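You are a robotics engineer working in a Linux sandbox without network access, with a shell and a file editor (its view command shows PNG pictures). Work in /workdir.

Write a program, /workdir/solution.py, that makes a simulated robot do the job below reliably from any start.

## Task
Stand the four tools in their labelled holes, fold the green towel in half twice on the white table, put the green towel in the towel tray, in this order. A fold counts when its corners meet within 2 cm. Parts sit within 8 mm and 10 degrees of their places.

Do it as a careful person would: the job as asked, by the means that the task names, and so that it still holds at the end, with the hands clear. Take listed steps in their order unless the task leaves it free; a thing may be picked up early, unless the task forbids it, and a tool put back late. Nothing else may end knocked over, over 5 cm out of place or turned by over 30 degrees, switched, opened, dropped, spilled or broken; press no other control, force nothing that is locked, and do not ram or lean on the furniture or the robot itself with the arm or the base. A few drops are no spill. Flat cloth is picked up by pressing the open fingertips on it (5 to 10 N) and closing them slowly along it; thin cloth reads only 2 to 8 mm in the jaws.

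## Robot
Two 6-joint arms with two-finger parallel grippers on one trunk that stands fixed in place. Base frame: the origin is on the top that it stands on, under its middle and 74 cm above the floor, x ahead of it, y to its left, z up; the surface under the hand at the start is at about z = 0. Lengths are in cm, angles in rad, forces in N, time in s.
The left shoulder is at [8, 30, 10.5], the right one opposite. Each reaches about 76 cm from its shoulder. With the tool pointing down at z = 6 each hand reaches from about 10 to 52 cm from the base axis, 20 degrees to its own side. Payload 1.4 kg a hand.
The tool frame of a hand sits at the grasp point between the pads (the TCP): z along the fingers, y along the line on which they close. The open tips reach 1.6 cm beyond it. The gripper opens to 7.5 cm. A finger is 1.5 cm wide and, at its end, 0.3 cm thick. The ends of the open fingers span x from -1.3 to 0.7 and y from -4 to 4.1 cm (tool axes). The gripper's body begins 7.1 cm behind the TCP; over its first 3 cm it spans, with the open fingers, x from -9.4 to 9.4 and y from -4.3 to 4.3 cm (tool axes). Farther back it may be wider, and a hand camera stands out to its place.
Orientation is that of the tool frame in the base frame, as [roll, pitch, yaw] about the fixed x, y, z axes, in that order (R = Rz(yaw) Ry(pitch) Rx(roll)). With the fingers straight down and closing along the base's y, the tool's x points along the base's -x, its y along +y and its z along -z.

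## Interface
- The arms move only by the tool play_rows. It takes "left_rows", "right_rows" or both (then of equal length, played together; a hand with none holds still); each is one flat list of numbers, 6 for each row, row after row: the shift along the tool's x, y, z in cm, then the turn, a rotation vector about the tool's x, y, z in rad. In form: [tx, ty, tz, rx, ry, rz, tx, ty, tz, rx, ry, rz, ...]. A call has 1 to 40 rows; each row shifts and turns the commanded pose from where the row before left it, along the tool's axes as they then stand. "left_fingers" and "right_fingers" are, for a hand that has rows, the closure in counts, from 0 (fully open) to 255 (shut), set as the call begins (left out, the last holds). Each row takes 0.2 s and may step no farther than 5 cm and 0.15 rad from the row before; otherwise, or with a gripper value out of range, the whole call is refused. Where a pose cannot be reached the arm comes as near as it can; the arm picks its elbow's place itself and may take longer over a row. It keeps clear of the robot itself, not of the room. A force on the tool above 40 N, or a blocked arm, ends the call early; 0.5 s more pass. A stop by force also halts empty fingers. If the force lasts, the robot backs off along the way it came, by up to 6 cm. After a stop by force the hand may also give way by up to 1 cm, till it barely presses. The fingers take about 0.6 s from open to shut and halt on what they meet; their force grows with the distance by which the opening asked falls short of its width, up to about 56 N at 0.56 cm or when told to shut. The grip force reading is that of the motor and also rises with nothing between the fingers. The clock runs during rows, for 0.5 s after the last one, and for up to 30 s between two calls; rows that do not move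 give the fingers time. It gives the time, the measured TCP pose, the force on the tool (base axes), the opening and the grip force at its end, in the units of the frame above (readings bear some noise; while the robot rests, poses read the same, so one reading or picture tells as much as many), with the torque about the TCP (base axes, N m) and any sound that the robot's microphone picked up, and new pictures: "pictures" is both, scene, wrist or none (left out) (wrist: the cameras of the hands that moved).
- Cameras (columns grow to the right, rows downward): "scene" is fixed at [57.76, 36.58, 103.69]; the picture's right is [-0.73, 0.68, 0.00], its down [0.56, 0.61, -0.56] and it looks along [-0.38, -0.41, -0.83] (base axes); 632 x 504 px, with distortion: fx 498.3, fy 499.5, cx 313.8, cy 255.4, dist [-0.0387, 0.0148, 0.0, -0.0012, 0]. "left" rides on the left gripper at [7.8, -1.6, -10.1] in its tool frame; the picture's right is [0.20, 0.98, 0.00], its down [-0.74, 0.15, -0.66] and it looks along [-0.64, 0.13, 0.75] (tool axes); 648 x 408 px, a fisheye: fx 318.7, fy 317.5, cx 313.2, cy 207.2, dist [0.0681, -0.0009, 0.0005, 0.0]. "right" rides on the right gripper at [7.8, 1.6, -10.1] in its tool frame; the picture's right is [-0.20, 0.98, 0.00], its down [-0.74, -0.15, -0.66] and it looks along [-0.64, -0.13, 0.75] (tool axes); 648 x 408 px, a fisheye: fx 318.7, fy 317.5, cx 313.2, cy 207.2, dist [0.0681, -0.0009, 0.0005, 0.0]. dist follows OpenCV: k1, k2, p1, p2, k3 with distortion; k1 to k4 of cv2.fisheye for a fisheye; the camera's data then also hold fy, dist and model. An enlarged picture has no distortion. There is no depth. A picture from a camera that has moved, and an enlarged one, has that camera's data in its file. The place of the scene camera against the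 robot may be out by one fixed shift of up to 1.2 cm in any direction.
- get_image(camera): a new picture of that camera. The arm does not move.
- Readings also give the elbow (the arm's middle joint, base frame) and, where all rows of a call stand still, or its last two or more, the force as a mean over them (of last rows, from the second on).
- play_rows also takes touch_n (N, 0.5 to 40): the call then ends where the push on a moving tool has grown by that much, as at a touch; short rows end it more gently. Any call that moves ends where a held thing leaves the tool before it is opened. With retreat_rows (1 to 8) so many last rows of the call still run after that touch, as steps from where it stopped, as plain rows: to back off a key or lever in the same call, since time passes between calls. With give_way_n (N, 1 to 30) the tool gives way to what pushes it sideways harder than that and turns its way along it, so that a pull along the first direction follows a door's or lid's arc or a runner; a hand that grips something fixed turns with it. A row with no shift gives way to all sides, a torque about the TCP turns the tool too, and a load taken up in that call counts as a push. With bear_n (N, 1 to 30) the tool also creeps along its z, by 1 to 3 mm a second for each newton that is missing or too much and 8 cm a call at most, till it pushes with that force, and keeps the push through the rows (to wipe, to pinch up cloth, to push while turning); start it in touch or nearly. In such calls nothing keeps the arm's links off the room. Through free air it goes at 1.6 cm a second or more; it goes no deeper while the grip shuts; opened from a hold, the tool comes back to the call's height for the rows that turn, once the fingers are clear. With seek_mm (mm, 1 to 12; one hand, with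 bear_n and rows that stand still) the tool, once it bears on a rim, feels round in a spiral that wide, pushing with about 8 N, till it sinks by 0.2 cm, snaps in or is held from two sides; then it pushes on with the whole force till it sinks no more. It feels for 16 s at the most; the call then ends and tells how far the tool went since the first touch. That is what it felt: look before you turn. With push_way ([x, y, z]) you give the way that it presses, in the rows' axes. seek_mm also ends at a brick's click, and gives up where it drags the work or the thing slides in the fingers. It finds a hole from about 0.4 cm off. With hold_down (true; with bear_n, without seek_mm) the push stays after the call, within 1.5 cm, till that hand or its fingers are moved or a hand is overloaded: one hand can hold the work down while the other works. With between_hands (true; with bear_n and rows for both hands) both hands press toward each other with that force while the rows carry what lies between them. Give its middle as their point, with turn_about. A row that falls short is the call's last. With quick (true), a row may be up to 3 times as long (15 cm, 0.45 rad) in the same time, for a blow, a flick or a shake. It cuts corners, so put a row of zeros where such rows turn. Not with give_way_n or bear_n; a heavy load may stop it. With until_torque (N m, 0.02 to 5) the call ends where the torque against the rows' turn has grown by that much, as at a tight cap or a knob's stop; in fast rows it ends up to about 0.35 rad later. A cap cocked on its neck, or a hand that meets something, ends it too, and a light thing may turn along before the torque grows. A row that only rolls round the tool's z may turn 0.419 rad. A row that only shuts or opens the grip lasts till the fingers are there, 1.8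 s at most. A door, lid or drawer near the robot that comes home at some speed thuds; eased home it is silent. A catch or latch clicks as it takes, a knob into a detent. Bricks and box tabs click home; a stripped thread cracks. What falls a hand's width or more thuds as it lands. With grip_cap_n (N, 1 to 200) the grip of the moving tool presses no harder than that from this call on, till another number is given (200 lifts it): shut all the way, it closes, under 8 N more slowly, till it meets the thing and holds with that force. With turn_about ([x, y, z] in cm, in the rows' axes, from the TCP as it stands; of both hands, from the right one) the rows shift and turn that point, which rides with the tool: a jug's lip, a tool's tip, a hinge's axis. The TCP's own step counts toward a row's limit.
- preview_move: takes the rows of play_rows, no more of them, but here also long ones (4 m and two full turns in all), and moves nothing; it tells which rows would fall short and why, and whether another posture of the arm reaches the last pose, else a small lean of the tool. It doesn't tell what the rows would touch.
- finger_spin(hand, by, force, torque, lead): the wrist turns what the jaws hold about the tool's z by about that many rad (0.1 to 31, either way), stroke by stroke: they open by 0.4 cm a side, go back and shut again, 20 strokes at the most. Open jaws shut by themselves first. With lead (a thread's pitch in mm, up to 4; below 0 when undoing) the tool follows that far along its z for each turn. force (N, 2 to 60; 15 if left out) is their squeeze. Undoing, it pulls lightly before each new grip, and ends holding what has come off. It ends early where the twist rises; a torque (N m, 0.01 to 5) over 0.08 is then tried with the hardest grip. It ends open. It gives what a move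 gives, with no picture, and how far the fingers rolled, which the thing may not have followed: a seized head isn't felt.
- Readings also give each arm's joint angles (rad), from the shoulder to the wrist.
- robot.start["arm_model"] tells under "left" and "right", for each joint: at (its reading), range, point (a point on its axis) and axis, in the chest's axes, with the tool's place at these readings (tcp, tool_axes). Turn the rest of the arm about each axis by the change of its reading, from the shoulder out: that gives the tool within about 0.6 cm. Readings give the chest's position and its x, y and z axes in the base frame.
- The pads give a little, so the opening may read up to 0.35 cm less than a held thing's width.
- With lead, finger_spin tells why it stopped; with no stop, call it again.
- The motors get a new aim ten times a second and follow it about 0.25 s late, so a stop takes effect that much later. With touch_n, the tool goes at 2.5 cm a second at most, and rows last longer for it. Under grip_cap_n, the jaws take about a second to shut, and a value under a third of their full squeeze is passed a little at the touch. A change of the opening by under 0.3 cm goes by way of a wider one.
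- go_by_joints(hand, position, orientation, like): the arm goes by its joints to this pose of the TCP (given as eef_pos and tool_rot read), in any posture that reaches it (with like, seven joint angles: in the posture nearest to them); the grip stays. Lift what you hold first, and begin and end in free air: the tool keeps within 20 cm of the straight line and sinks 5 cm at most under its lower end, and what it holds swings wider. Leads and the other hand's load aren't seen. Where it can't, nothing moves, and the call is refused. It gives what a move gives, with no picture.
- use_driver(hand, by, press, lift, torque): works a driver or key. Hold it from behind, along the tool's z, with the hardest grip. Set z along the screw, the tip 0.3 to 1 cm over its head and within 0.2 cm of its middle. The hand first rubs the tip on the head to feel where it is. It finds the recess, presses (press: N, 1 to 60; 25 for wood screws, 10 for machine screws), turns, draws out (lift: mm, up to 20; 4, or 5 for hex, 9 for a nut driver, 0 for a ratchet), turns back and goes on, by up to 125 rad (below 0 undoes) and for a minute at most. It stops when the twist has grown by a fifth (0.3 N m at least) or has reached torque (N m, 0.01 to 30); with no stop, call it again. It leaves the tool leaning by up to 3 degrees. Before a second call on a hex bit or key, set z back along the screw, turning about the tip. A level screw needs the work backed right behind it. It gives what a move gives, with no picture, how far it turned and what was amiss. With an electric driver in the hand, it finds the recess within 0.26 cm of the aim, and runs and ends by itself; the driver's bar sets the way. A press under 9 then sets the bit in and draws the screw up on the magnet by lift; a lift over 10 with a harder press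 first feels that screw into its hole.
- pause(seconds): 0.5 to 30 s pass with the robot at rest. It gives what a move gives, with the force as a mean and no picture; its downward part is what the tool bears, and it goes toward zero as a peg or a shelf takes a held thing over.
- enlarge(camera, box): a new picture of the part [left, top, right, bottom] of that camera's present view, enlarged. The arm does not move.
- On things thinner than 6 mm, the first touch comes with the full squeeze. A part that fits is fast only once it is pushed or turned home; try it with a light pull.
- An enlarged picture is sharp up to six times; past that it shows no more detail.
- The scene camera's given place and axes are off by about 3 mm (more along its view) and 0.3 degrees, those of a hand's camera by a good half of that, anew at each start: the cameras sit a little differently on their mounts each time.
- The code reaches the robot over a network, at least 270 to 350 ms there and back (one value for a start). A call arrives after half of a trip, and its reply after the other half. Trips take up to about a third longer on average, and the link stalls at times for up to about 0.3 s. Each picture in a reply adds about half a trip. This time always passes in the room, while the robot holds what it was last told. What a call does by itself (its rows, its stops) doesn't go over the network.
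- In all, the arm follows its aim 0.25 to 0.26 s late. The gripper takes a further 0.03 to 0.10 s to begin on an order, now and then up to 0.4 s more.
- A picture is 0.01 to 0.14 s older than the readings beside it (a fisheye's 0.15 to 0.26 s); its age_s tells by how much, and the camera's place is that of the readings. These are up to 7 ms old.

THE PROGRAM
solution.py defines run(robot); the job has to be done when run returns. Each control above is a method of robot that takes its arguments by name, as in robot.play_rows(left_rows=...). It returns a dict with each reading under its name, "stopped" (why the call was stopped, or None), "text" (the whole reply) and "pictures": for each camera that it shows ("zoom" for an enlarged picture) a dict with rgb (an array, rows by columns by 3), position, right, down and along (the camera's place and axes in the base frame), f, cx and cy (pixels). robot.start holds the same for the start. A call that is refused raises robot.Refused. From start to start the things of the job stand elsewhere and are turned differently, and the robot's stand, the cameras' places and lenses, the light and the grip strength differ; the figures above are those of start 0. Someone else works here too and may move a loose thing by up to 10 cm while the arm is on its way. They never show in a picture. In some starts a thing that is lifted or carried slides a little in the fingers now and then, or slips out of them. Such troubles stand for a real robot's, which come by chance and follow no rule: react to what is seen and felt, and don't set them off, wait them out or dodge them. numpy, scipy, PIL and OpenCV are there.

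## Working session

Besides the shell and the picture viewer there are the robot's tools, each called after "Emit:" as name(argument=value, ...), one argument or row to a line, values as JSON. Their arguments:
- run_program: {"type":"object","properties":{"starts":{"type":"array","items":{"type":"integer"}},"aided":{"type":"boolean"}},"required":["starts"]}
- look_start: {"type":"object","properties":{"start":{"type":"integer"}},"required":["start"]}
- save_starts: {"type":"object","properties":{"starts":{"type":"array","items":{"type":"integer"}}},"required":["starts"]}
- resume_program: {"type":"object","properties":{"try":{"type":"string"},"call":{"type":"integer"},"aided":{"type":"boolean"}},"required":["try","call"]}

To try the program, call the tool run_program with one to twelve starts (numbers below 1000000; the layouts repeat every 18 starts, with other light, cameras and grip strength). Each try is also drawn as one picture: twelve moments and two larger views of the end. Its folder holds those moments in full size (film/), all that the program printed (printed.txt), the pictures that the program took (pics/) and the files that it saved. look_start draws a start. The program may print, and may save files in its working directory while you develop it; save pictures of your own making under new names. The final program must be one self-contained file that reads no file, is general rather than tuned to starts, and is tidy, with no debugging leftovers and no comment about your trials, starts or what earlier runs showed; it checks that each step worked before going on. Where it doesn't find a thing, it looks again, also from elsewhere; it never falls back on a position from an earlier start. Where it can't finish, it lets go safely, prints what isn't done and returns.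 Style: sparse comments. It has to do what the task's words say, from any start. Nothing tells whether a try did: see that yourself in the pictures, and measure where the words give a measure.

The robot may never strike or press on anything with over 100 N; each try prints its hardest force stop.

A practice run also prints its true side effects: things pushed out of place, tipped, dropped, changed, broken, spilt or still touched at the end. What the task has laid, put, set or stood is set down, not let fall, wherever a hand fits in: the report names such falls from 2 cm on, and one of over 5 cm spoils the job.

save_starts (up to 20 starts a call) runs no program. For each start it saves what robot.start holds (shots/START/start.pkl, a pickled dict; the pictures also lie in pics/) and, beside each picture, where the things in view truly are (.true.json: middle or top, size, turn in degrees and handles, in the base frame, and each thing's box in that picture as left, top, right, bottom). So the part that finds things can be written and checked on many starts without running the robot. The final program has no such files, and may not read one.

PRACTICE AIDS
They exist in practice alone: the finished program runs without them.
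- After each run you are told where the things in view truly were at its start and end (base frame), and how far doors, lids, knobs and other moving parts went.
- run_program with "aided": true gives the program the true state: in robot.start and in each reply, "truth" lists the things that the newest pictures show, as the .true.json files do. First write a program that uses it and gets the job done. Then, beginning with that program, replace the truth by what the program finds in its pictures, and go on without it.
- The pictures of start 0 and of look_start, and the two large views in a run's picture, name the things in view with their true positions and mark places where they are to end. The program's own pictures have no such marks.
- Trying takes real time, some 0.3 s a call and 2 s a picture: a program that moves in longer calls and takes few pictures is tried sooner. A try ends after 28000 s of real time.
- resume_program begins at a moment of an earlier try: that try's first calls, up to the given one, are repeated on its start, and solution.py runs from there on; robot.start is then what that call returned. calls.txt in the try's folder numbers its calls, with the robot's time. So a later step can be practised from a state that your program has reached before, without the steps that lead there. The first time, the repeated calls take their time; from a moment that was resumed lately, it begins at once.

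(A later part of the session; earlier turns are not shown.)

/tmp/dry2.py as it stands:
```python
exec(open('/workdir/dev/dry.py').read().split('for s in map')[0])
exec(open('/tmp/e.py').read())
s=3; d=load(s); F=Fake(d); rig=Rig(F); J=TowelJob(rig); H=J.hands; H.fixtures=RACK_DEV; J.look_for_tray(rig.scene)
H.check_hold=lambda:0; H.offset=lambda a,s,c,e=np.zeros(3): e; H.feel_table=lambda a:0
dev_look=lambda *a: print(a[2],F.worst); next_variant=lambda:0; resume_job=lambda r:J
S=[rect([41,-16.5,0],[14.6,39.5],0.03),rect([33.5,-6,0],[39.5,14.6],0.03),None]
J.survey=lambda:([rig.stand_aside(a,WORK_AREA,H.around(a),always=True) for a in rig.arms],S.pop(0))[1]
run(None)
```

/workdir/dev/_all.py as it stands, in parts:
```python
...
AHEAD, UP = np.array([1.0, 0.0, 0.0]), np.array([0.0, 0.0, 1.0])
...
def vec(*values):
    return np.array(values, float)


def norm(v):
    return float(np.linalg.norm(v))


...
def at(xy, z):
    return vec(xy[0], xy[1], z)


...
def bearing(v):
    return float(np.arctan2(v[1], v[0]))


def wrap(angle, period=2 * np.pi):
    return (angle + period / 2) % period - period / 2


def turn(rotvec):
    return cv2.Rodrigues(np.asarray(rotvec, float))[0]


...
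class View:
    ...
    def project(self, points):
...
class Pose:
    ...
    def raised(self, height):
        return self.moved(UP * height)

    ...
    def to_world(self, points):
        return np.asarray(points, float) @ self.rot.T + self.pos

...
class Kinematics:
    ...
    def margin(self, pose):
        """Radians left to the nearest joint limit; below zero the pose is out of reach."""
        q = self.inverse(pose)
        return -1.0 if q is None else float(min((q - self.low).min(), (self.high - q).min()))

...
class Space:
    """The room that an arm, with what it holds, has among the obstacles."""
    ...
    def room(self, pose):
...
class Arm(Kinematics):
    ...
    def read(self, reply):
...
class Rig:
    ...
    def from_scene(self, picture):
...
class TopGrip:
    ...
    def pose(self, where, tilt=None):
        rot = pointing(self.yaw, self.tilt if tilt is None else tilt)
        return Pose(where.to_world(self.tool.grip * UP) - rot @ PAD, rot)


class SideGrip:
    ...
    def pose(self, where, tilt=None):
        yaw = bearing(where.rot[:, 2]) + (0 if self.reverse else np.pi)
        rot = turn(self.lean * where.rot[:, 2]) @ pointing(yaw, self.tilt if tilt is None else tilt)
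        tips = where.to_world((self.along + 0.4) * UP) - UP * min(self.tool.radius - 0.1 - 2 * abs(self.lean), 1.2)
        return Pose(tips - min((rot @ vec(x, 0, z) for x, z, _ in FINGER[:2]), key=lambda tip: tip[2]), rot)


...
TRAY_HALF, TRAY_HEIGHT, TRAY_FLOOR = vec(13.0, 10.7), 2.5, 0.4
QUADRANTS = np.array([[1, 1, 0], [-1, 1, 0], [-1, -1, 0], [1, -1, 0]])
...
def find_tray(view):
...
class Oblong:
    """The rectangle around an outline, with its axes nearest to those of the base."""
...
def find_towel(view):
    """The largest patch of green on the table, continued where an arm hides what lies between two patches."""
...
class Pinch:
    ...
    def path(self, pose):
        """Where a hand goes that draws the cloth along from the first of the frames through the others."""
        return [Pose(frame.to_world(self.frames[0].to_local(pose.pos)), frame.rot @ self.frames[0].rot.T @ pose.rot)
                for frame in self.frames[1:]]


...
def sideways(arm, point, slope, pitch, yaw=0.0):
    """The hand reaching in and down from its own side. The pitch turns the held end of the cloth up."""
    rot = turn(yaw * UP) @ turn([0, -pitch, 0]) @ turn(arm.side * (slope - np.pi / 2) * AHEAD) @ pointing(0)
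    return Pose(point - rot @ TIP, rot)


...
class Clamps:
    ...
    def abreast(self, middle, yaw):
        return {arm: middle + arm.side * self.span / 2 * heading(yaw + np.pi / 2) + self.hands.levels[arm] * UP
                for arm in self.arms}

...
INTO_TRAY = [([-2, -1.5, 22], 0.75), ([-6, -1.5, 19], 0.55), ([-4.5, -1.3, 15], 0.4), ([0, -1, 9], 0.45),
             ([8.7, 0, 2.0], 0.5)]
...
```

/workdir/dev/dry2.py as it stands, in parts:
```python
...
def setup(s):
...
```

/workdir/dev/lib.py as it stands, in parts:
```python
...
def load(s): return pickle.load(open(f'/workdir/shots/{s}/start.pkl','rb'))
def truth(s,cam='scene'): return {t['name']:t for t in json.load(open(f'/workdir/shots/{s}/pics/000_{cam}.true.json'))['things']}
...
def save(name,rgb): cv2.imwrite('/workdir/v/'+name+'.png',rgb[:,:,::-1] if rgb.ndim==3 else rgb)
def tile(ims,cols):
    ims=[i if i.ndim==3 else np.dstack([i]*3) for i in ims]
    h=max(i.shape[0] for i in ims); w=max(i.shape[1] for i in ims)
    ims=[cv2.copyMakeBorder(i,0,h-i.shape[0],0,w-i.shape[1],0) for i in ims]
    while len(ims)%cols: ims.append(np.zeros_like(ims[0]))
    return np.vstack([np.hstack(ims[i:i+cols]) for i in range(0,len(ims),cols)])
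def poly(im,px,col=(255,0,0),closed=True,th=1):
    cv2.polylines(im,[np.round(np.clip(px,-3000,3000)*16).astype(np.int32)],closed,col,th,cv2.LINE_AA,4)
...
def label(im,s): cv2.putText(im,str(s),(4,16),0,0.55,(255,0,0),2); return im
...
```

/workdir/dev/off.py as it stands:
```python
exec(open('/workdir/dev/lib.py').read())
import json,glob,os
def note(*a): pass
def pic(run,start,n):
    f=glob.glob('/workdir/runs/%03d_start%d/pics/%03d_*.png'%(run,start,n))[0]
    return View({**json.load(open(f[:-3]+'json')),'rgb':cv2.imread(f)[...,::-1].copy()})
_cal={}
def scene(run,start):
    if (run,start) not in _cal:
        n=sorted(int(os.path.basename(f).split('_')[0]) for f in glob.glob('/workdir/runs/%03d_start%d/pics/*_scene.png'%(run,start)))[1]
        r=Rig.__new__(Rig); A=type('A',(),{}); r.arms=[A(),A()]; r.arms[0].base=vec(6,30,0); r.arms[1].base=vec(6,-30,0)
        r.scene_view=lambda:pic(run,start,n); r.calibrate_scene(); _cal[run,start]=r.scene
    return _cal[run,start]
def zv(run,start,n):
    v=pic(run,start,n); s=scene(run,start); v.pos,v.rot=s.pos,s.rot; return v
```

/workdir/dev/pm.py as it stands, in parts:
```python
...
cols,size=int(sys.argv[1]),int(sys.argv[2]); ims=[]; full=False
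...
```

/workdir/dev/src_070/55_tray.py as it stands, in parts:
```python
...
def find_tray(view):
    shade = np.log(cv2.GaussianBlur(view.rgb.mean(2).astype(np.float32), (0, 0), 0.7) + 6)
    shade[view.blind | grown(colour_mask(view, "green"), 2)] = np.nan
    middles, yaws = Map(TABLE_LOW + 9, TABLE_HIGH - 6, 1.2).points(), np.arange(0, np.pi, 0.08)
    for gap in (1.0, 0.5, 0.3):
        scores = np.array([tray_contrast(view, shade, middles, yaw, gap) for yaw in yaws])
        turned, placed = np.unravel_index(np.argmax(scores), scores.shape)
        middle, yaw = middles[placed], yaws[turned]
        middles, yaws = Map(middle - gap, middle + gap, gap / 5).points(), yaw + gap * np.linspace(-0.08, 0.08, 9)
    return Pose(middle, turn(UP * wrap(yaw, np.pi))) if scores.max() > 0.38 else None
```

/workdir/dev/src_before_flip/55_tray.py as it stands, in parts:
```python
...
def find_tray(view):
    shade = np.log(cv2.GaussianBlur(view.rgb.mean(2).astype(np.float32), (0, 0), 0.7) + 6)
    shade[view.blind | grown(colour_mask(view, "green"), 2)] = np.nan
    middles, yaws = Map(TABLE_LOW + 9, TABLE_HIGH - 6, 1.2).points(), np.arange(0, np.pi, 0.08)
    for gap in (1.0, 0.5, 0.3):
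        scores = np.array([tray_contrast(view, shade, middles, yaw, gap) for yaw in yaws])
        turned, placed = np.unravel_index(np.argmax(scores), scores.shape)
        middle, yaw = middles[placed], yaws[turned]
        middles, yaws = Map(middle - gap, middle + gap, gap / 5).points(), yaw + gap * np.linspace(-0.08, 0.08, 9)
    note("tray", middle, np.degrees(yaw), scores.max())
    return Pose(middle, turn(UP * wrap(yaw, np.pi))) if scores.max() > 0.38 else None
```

View /workdir/v/m.png

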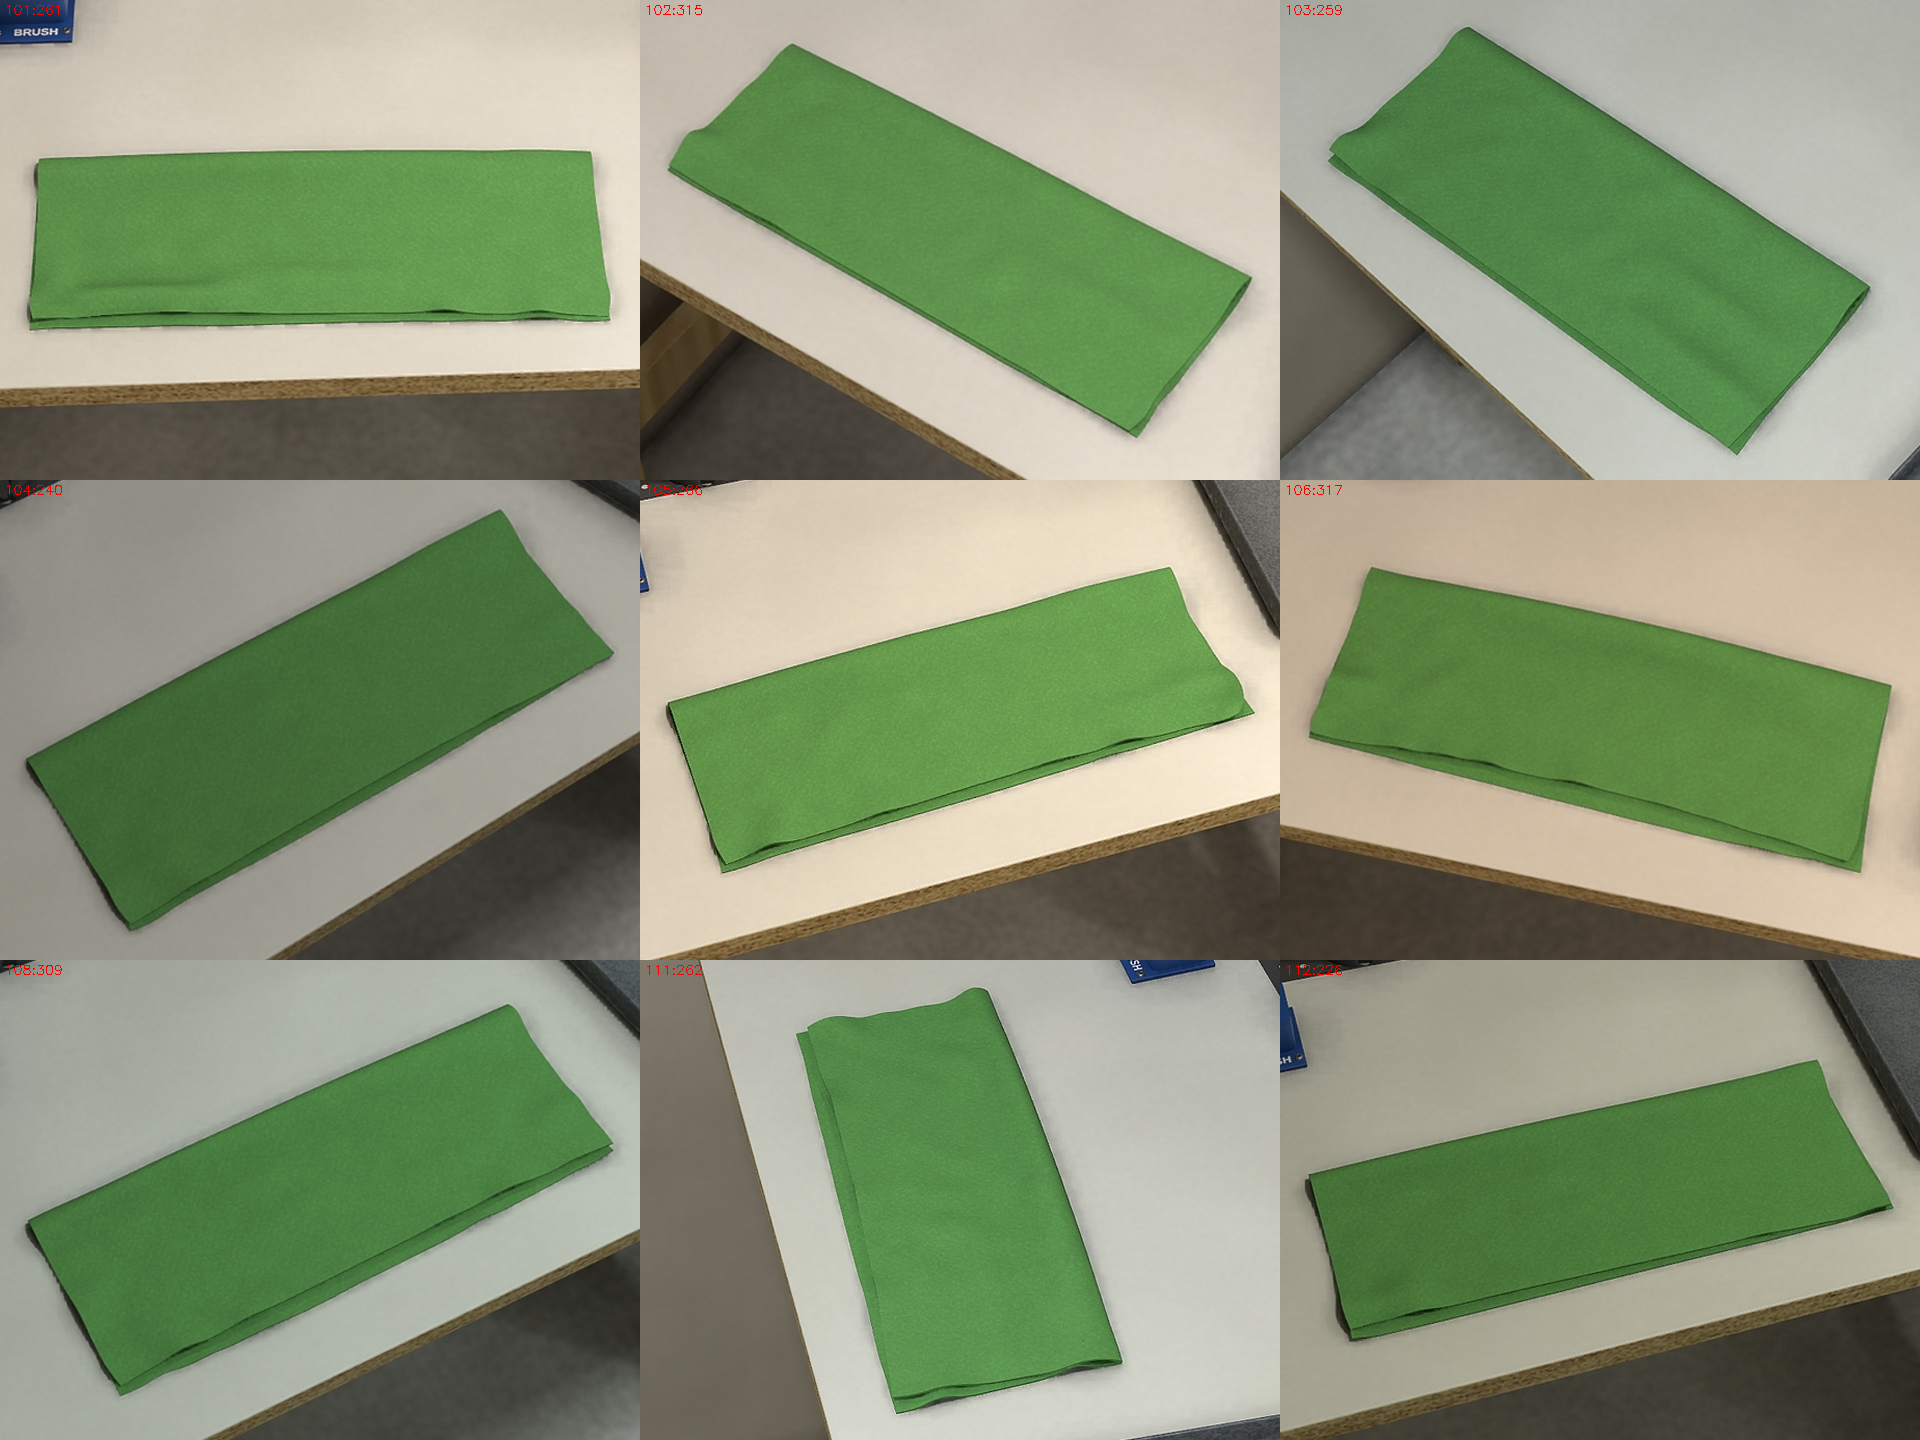

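```bash
cd /workdir && cat > dev/t2.py <<'EOF'
import sys; A=sys.argv[1:]; sys.argv=sys.argv[:1]
exec(open('/workdir/dev/dry2.py').read())
setup(3); Cl=J.clamps
for a in rig.arms: a.opening=0.35
def test(pos,yaw,span,lev):
    tray=Pose(at(pos,0),turn(UP*yaw)); Cl.span=span; H.levels={a:lev for a in rig.arms}
    st=[np.hstack(s) for s in [(vec(44.5,-6,22),0.8,0)]+[(tray.to_world(p),pi,yaw) for p,pi in INTO_TRAY]]
    steps=np.vstack([np.linspace(a,b,int(norm(b-a)/2.5)+2)[1:] for a,b in zip(st,st[1:])]); bad=[]
    for s in steps:
        for a in rig.arms:
            p=Cl.abreast(s[:3],s[4])[a]
            try: Cl.pose(a,p,*s[3:])
            except Failed:
                sp=Space(a,H.fixtures,a.opening); o=[(round(a.margin(q),2),round(sp.room(q.raised(.5-lev)),1)) for q in (sideways(a,p,sl,*s[3:]) for sl in (.7,.9,1.1,1.3,1.46))]
                bad.append((a.name,p.round(1).tolist(),round(float(s[3]),2),o))
    return bad
if __name__=='__main__' and not A:
  for s in range(18):
    t=truth(s)['tray']; yaw=wrap(np.radians(t['yaw']-90),np.pi)
    r=[test(np.add(t['top'][:2],d),yaw,span,lev) for span in (7,9,11) for lev in (-.5,.6) for d in ([0,0],[-.6,.5])]
    print(s,t['top'][:2],round(yaw,2),[len(b) for b in r],next((b[0] for b in r if b),''))
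EOF
python3 dev/t2.py; sed -n 370,385p runs/070_start109/calls.txt
```

```text
0 [28.4, 19.9] 0.1 [0, 0, 0, 0, 0, 0, 0, 0, 0, 0, 0, 0] 
1 [28.8, 22.7] 0.03 [0, 0, 0, 0, 0, 0, 0, 0, 0, 0, 0, 0] 
2 [31.0, 21.3] -0.05 [0, 0, 0, 0, 0, 0, 0, 0, 0, 0, 0, 0] 
3 [28.2, 20.7] -0.12 [0, 0, 0, 0, 0, 0, 0, 0, 0, 0, 0, 0] 
4 [30.0, 16.4] -0.05 [0, 0, 0, 0, 0, 0, 0, 0, 0, 0, 0, 0] 
5 [32.7, 21.3] 0.12 [0, 0, 0, 0, 0, 0, 0, 0, 0, 0, 0, 0] 
6 [32.5, 20.6] 0.07 [0, 0, 0, 0, 0, 0, 0, 0, 0, 0, 0, 0] 
7 [27.2, 21.5] 0.12 [0, 0, 0, 0, 0, 0, 0, 0, 0, 0, 0, 0] 
8 [33.0, 21.9] 0.07 [0, 0, 0, 0, 0, 0, 0, 0, 0, 0, 0, 0] 
9 [33.7, 18.7] -0.17 [0, 0, 0, 0, 0, 0, 0, 0, 0, 0, 0, 0] 
10 [31.5, 18.1] -0.12 [0, 0, 0, 0, 0, 0, 0, 0, 0, 0, 0, 0] 
11 [27.2, 22.0] 0.1 [0, 0, 0, 0, 0, 0, 0, 0, 0, 0, 0, 0] 
12 [29.1, 18.9] 0.24 [0, 0, 0, 0, 0, 0, 0, 0, 0, 0, 0, 0] 
13 [27.1, 22.9] -0.03 [0, 0, 0, 0, 0, 0, 0, 0, 0, 0, 0, 0] 
14 [32.7, 19.7] 0.31 [0, 0, 0, 0, 0, 0, 0, 0, 0, 0, 0, 0] 
15 [26.6, 19.6] -0.09 [0, 0, 0, 0, 0, 0, 0, 0, 0, 0, 0, 0] 
16 [33.5, 18.3] -0.19 [0, 0, 0, 0, 0, 0, 0, 0, 0, 0, 0, 0] 
17 [27.1, 19.1] 0.14 [0, 0, 0, 0, 0, 0, 0, 0, 0, 0, 0, 0] 
370 845.4 s play_rows
371 845.8 s get_image
372 847.9 s play_rows
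373 849.5 s play_rows
374 852.2 s play_rows
375 853.2 s play_rows
376 854.3 s play_rows
377 856.2 s play_rows
378 857.2 s play_rows
379 863.1 s play_rows
380 864.7 s play_rows
381 870.2 s play_rows
382 870.5 s get_image
383 877.5 s play_rows
384 879.0 s play_rows
385 881.2 s play_rows
```

```bash
cd /workdir && cat > dev/t3.py <<'EOF'
import sys; sys.argv=['x','y']
exec(open('/workdir/dev/t2.py').read())
exec(open('/workdir/dev/off.py').read().split('\n',1)[1])
ims=[]
for s,n in [(109,428),(109,1234)]+[(s,sorted(int(os.path.basename(f).split('_')[0]) for f in glob.glob('/workdir/runs/070_start%d/pics/*_scene.png'%s))[-2]) for s in range(101,113) if s!=109]:
    Cl.span=9; H.levels={a:0 for a in rig.arms}
    for a in rig.arms: a.pose=Cl.pose(a,Cl.abreast(vec(44.8,-6,21.5),0)[a],0.8)
    rig.scene=scene(70,s); f=glob.glob('/workdir/runs/070_start%d/pics/%03d_*.png'%(s,n))[0]
    v=rig.from_scene({**json.load(open(f[:-3]+'json')),'rgb':cv2.imread(f)[...,::-1].copy()})
    t=find_tray(v); T=truth(s%18)['tray']
    print(s,n,t and (t.pos,round(np.degrees(bearing(t.rot[:,0])))),T['top'],T['yaw']-90)
    im=v.rgb.copy(); im[v.blind]=im[v.blind]*0.6+np.array([100,0,0])
    if t: poly(im,v.project(t.to_world(QUADRANTS*at(TRAY_HALF,0)+2.5*UP)),(255,255,0))
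    ims.append(label(im,s))
save('a',tile(ims[:2],2))
EOF
python3 dev/t3.py
```

```text
109 428 None [28.8, 22.7, 0.4] 2.0
109 1234 None [28.8, 22.7, 0.4] 2.0
101 379 (array([27.1, 21.8,  0. ]), 6) [27.2, 22.0, 0.4] 6.0
102 439 (array([29. , 18.8,  0. ]), 14) [29.1, 18.9, 0.4] 14.0
103 428 None [27.1, 22.9, 0.4] -2.0
104 437 None [32.7, 19.7, 0.4] 18.0
105 457 (array([26.5, 19.1,  0. ]), -5) [26.6, 19.6, 0.4] -5.0
106 476 (array([33.4, 18.1,  0. ]), -12) [33.5, 18.3, 0.4] -11.0
107 591 (array([27.1, 19.1,  0. ]), 8) [27.1, 19.1, 0.4] 8.0
108 427 None [28.4, 19.9, 0.4] 6.0
110 761 (array([31. , 20.9,  0. ]), -4) [31.0, 21.3, 0.4] -3.0
111 419 (array([28.1, 20.7,  0. ]), -7) [28.2, 20.7, 0.4] -7.0
112 343 (array([30. , 15.7,  0. ]), -1) [30.0, 16.4, 0.4] -3.0
```

View /workdir/v/a.png

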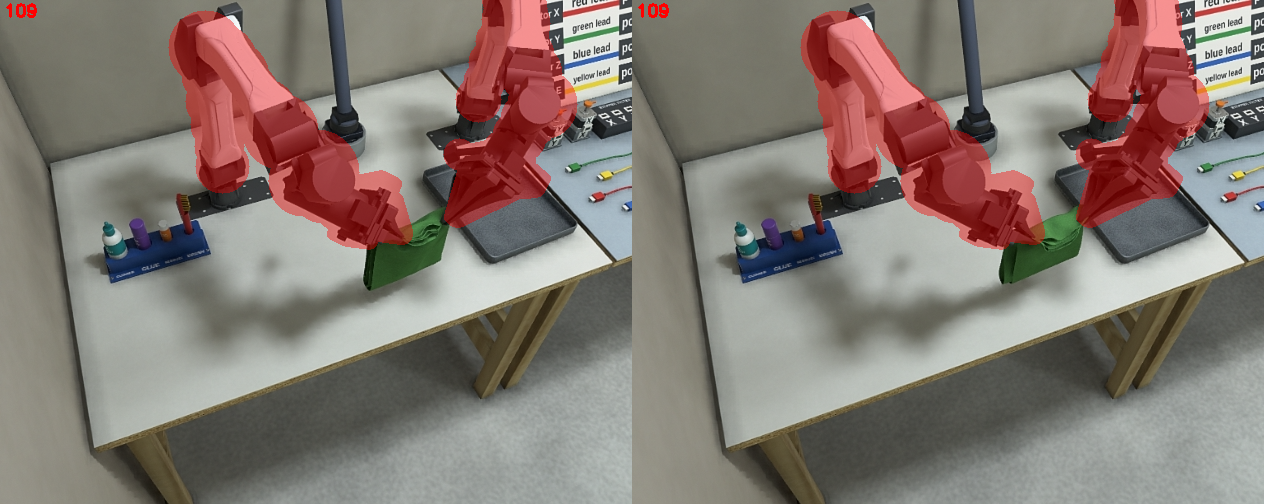

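```bash
cd /workdir && cat > dev/t4.py <<'EOF'
import sys; sys.argv=['x','y']
exec(open('/workdir/dev/t2.py').read())
exec(open('/workdir/dev/off.py').read().split('\n',1)[1])
for lev in (-1.2,0,1.2):
  for op in (.3,.6):
    for a in rig.arms: a.opening=op
    print(lev,op,[len(test([28.8+dx,22.7+dy],yaw,9,lev)) for dx,dy,yaw in ((0,0,0),(-2,0,0),(-4,0,0),(2,0,0),(0,2,0),(0,4,0),(0,-2,0),(0,0,.3),(0,0,-.3),(-2,2,0))])
print(test([24.8,24.7],0,9,0)[:1])
import inspect
src=open('/workdir/src/55_tray.py').read().replace('if scores.max() > 0.38 else None',', scores.max()'); exec(src)
for s,ns in ((109,(346,366,382,402,428,1209,1234)),(103,(370,392,420)),(101,(353,379))):
  for n in ns:
    f=glob.glob('/workdir/runs/070_start%d/pics/%03d_scene.png'%(s,n))
    if not f: print(s,n,'none', sorted(os.path.basename(f) for f in glob.glob('/workdir/runs/070_start%d/pics/*_scene.png'%s))[-5:]); continue
    f=f[0]; rig.scene=scene(70,s); out=[]
    for m in ([44.8,-6,21.5],[44.8,-7.5,21.5],[45.5,-6,22.5],[44,-5,21]) if n in (428,1234,420,379) else [None]:
        if m:
            for a in rig.arms: a.pose=Cl.pose(a,Cl.abreast(vec(*m),0)[a],0.8)
        v=rig.from_scene({**json.load(open(f[:-3]+'json')),'rgb':cv2.imread(f)[...,::-1].copy()})
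        if not m: v.blind[:]=False
        t,sc=find_tray(v); out.append((t.pos[:2].round(1).tolist(),round(np.degrees(bearing(t.rot[:,0]))),round(float(sc),2)))
    print(s,n,out)
EOF
python3 dev/t4.py
```

```text
-1.2 0.3 [0, 0, 0, 0, 0, 0, 0, 0, 0, 0]
-1.2 0.6 [0, 0, 0, 0, 0, 0, 0, 0, 0, 0]
0 0.3 [0, 0, 0, 0, 0, 0, 0, 0, 0, 0]
0 0.6 [0, 0, 0, 0, 0, 0, 0, 0, 0, 0]
1.2 0.3 [0, 0, 0, 0, 0, 0, 0, 0, 0, 0]
1.2 0.6 [0, 0, 0, 0, 0, 0, 0, 0, 0, 0]
[]
109 346 [([28.9, 22.2], 2, 0.68)]
109 366 [([28.9, 22.2], 2, 0.68)]
109 382 [([28.9, 22.2], 2, 0.68)]
109 402 [([28.9, 22.2], 2, 0.68)]
109 428 [([28.9, 22.2], 2, 0.34), ([31.2, 21.6], 90, 0.35), ([28.9, 22.2], 2, 0.34), ([28.9, 22.0], 3, 0.36)]
109 1209 [([28.9, 22.2], 2, 0.68)]
109 1234 [([28.9, 22.2], 2, 0.34), ([31.2, 21.6], 90, 0.35), ([28.9, 22.2], 2, 0.34), ([28.9, 22.2], 2, 0.36)]
103 370 [([27.1, 23.0], -2, 0.48)]
103 392 [([27.1, 23.0], -2, 0.48)]
103 420 none ['370_scene.png', '392_scene.png', '418_scene.png', '428_scene.png', '430_scene.png']
101 353 [([27.1, 21.8], 6, 0.71)]
101 379 [([27.1, 21.8], 6, 0.47), ([27.1, 21.8], 7, 0.48), ([27.1, 21.8], 6, 0.47), ([27.1, 21.8], 6, 0.47)]
```

```bash
cd /workdir && cat > dev/t5.py <<'EOF'
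exec(open('/workdir/dev/off.py').read())
import re
for s,n in ((107,268),(107,477),(109,270),(109,741),(109,1115),(110,275),(110,643),(101,261),(102,315),(103,259),(104,240),(105,266),(106,317),(108,309),(111,262),(112,226),(110,363),(110,720),(107,549),(109,1189),(107,318),(107,351)):
    sh=find_towel(zv(70,s,n)); o=Oblong(sh); print(s,n,round(sh.area),o.size[:2],round(o.fill,3))
A=[]
for f in glob.glob('runs/06[4-9]_*/notes.txt'):
    L=open(f).read().split('\n'); area=None
    for i,l in enumerate(L):
        m=re.match(r'\[\d+ \d+s\] (\d+) \[',l)
        if m: area=int(m.group(1))
        if '== fold_once' in l and i+1<len(L) and '] end' in L[i+1]: A.append(area)
print(sorted(A))
EOF
python3 dev/t5.py; python3 dev/pm.py 4 480 70_101 z-1 70_103 z-1 70_109 1025 1031 844 880 911 942 70_110 382 396 405 412
```

```text
107 268 626 [16.21 40.58] 0.952
107 477 601 [15.48 40.8 ] 0.951
109 270 592 [15.15 39.83] 0.981
109 741 631 [16.32 39.97] 0.968
109 1115 598 [15.27 40.  ] 0.98
110 275 613 [15.7  39.88] 0.978
110 643 614 [15.93 40.01] 0.963
101 261 589 [15.11 39.81] 0.978
102 315 587 [14.8  40.26] 0.985
103 259 587 [14.8 40.3] 0.985
104 240 590 [14.96 40.19] 0.981
105 266 595 [15.11 40.13] 0.981
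106 317 589 [15.21 39.85] 0.972
108 309 595 [15.22 40.06] 0.976
111 262 593 [14.92 40.89] 0.973
112 226 598 [15.07 40.23] 0.987
110 363 329 [21.31 16.27] 0.948
110 720 304 [20.85 14.85] 0.981
107 549 312 [20.19 15.85] 0.974
109 1189 314 [20.7  15.75] 0.964
107 318 920 [24.24 42.43] 0.894
107 351 718 [23.85 40.17] 0.749
[633, 656, 656, 656, 656, 676, 678, 683, 686, 711, 713, 718, 718, 740, 746, 752, 755, 758, 764, 764, 766, 768, 785, 789, 790, 794, 802, 809, 812, 823, 826, 837, 888, 900, 911, 963]
```

View /workdir/v/m.png

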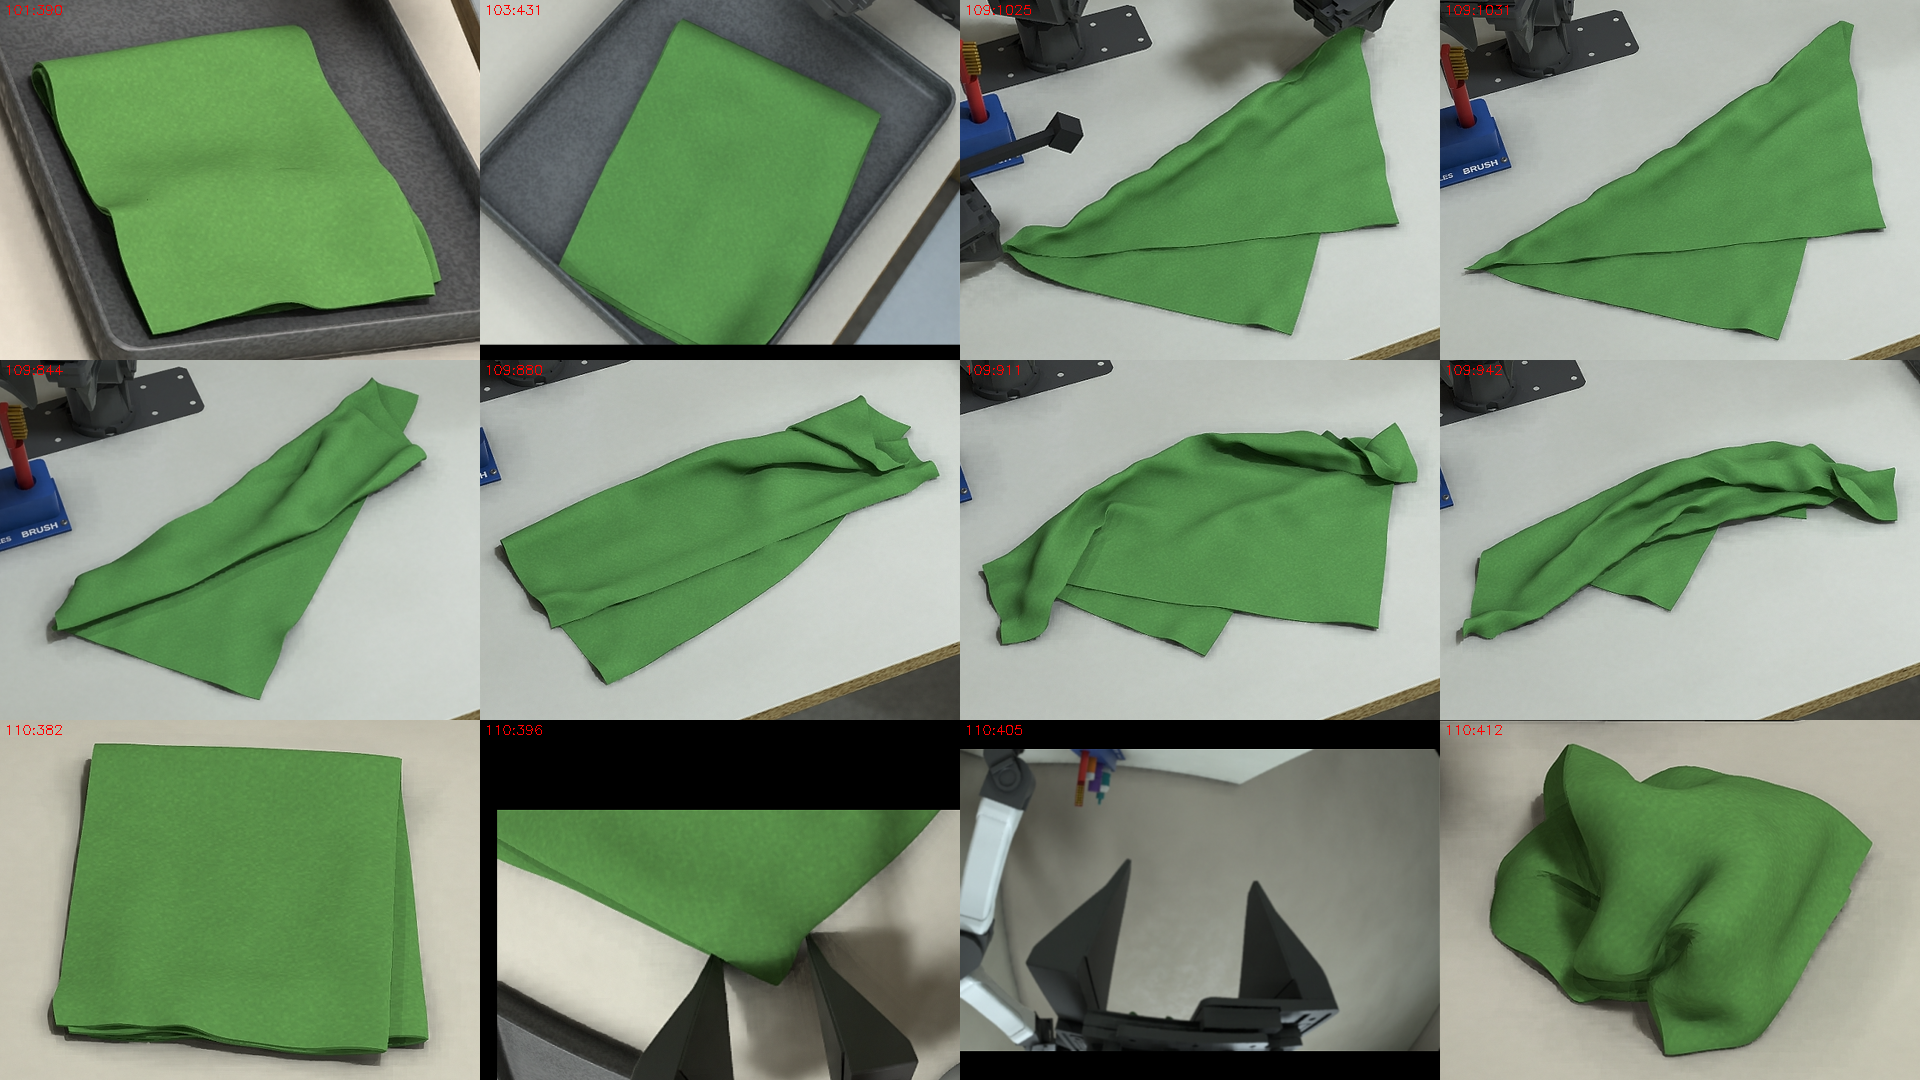

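```bash
cd /workdir && wc -l src/*.py && cat src/55_tray.py && cat src/90_run.py
```

```text
    56 src/00_head.py
    95 src/10_camera.py
    64 src/12_colour.py
   104 src/20_arm.py
    84 src/22_fit.py
   120 src/24_room.py
   164 src/30_rig.py
   146 src/40_things.py
   387 src/50_tools.py
    34 src/55_tray.py
   141 src/60_cloth.py
   294 src/70_hands.py
   150 src/75_clamps.py
   304 src/80_towel.py
    21 src/90_run.py
  2164 total
# Tray frame: on the table under its middle, x along its length.
TRAY_HALF, TRAY_HEIGHT, TRAY_FLOOR = vec(13.0, 10.7), 2.5, 0.4
QUADRANTS = np.array([[1, 1, 0], [-1, 1, 0], [-1, -1, 0], [1, -1, 0]])


def tray_walls(tray):
    corners = tray.to_world(QUADRANTS * at(TRAY_HALF - 0.8, 0) + TRAY_HEIGHT / 2 * UP)
    return [rod(a, b, TRAY_HEIGHT / 2) for a, b in zip(corners, np.roll(corners, 1, 0))]


def tray_contrast(view, shade, middles, yaw, gap):
    """How much darker it is inside the tray's outline than outside, for each place of its middle."""
    corners = (QUADRANTS * at(TRAY_HALF, 0)) @ turn(UP * yaw).T
    sides = []
    for a, b in zip(corners, np.roll(corners, 1, 0)):
        edge, outward = middles[:, None] + np.linspace(a, b, 14)[2:-2], unit(a + b)
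        edge[..., 2] = TRAY_HEIGHT * ((view.pos - edge) @ outward < 0)
        steps = sample(shade, view.project(edge + gap * outward)) - sample(shade, view.project(edge - gap * outward))
        sides.append(np.nan_to_num(np.tanh(steps / 0.8) * view.shows(view.project(edge), 8)).mean(1))
    return np.mean(sides, 0)


def find_tray(view):
    shade = np.log(cv2.GaussianBlur(view.rgb.mean(2).astype(np.float32), (0, 0), 0.7) + 6)
    shade[view.blind | grown(colour_mask(view, "green"), 2)] = np.nan
    middles, yaws = Map(TABLE_LOW + 9, TABLE_HIGH - 6, 1.2).points(), np.arange(0, np.pi, 0.08)
    for gap in (1.0, 0.5, 0.3):
        scores = np.array([tray_contrast(view, shade, middles, yaw, gap) for yaw in yaws])
        turned, placed = np.unravel_index(np.argmax(scores), scores.shape)
        middle, yaw = middles[placed], yaws[turned]
        middles, yaws = Map(middle - gap, middle + gap, gap / 5).points(), yaw + gap * np.linspace(-0.08, 0.08, 9)
    return Pose(middle, turn(UP * wrap(yaw, np.pi))) if scores.max() > 0.38 else None



def get_ready(rig):
    rig.lift(rig.arms, 6)
    for arm in rig.arms:
        rig.stand_aside(arm, [arm.base + [x, y, 0] for x in (-3, 3) for y in (-9, -6, 6, 9)])
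    rig.calibrate_scene()


def run(robot):
    rig = Rig(robot)
    tools, towel = ToolJob(rig), TowelJob(rig)
    try:
        get_ready(rig)
        tools.run()
        note("TOOLS DONE", tools.undone(), [truth_of(tool) for tool in TOOLS])
        if not tools.undone():
            towel.run(tools.obstacles())
    except Failed as problem:
        print("Giving up:", problem)
    for remark in tools.undone() + towel.undone():
        print("Not done:", remark)
```

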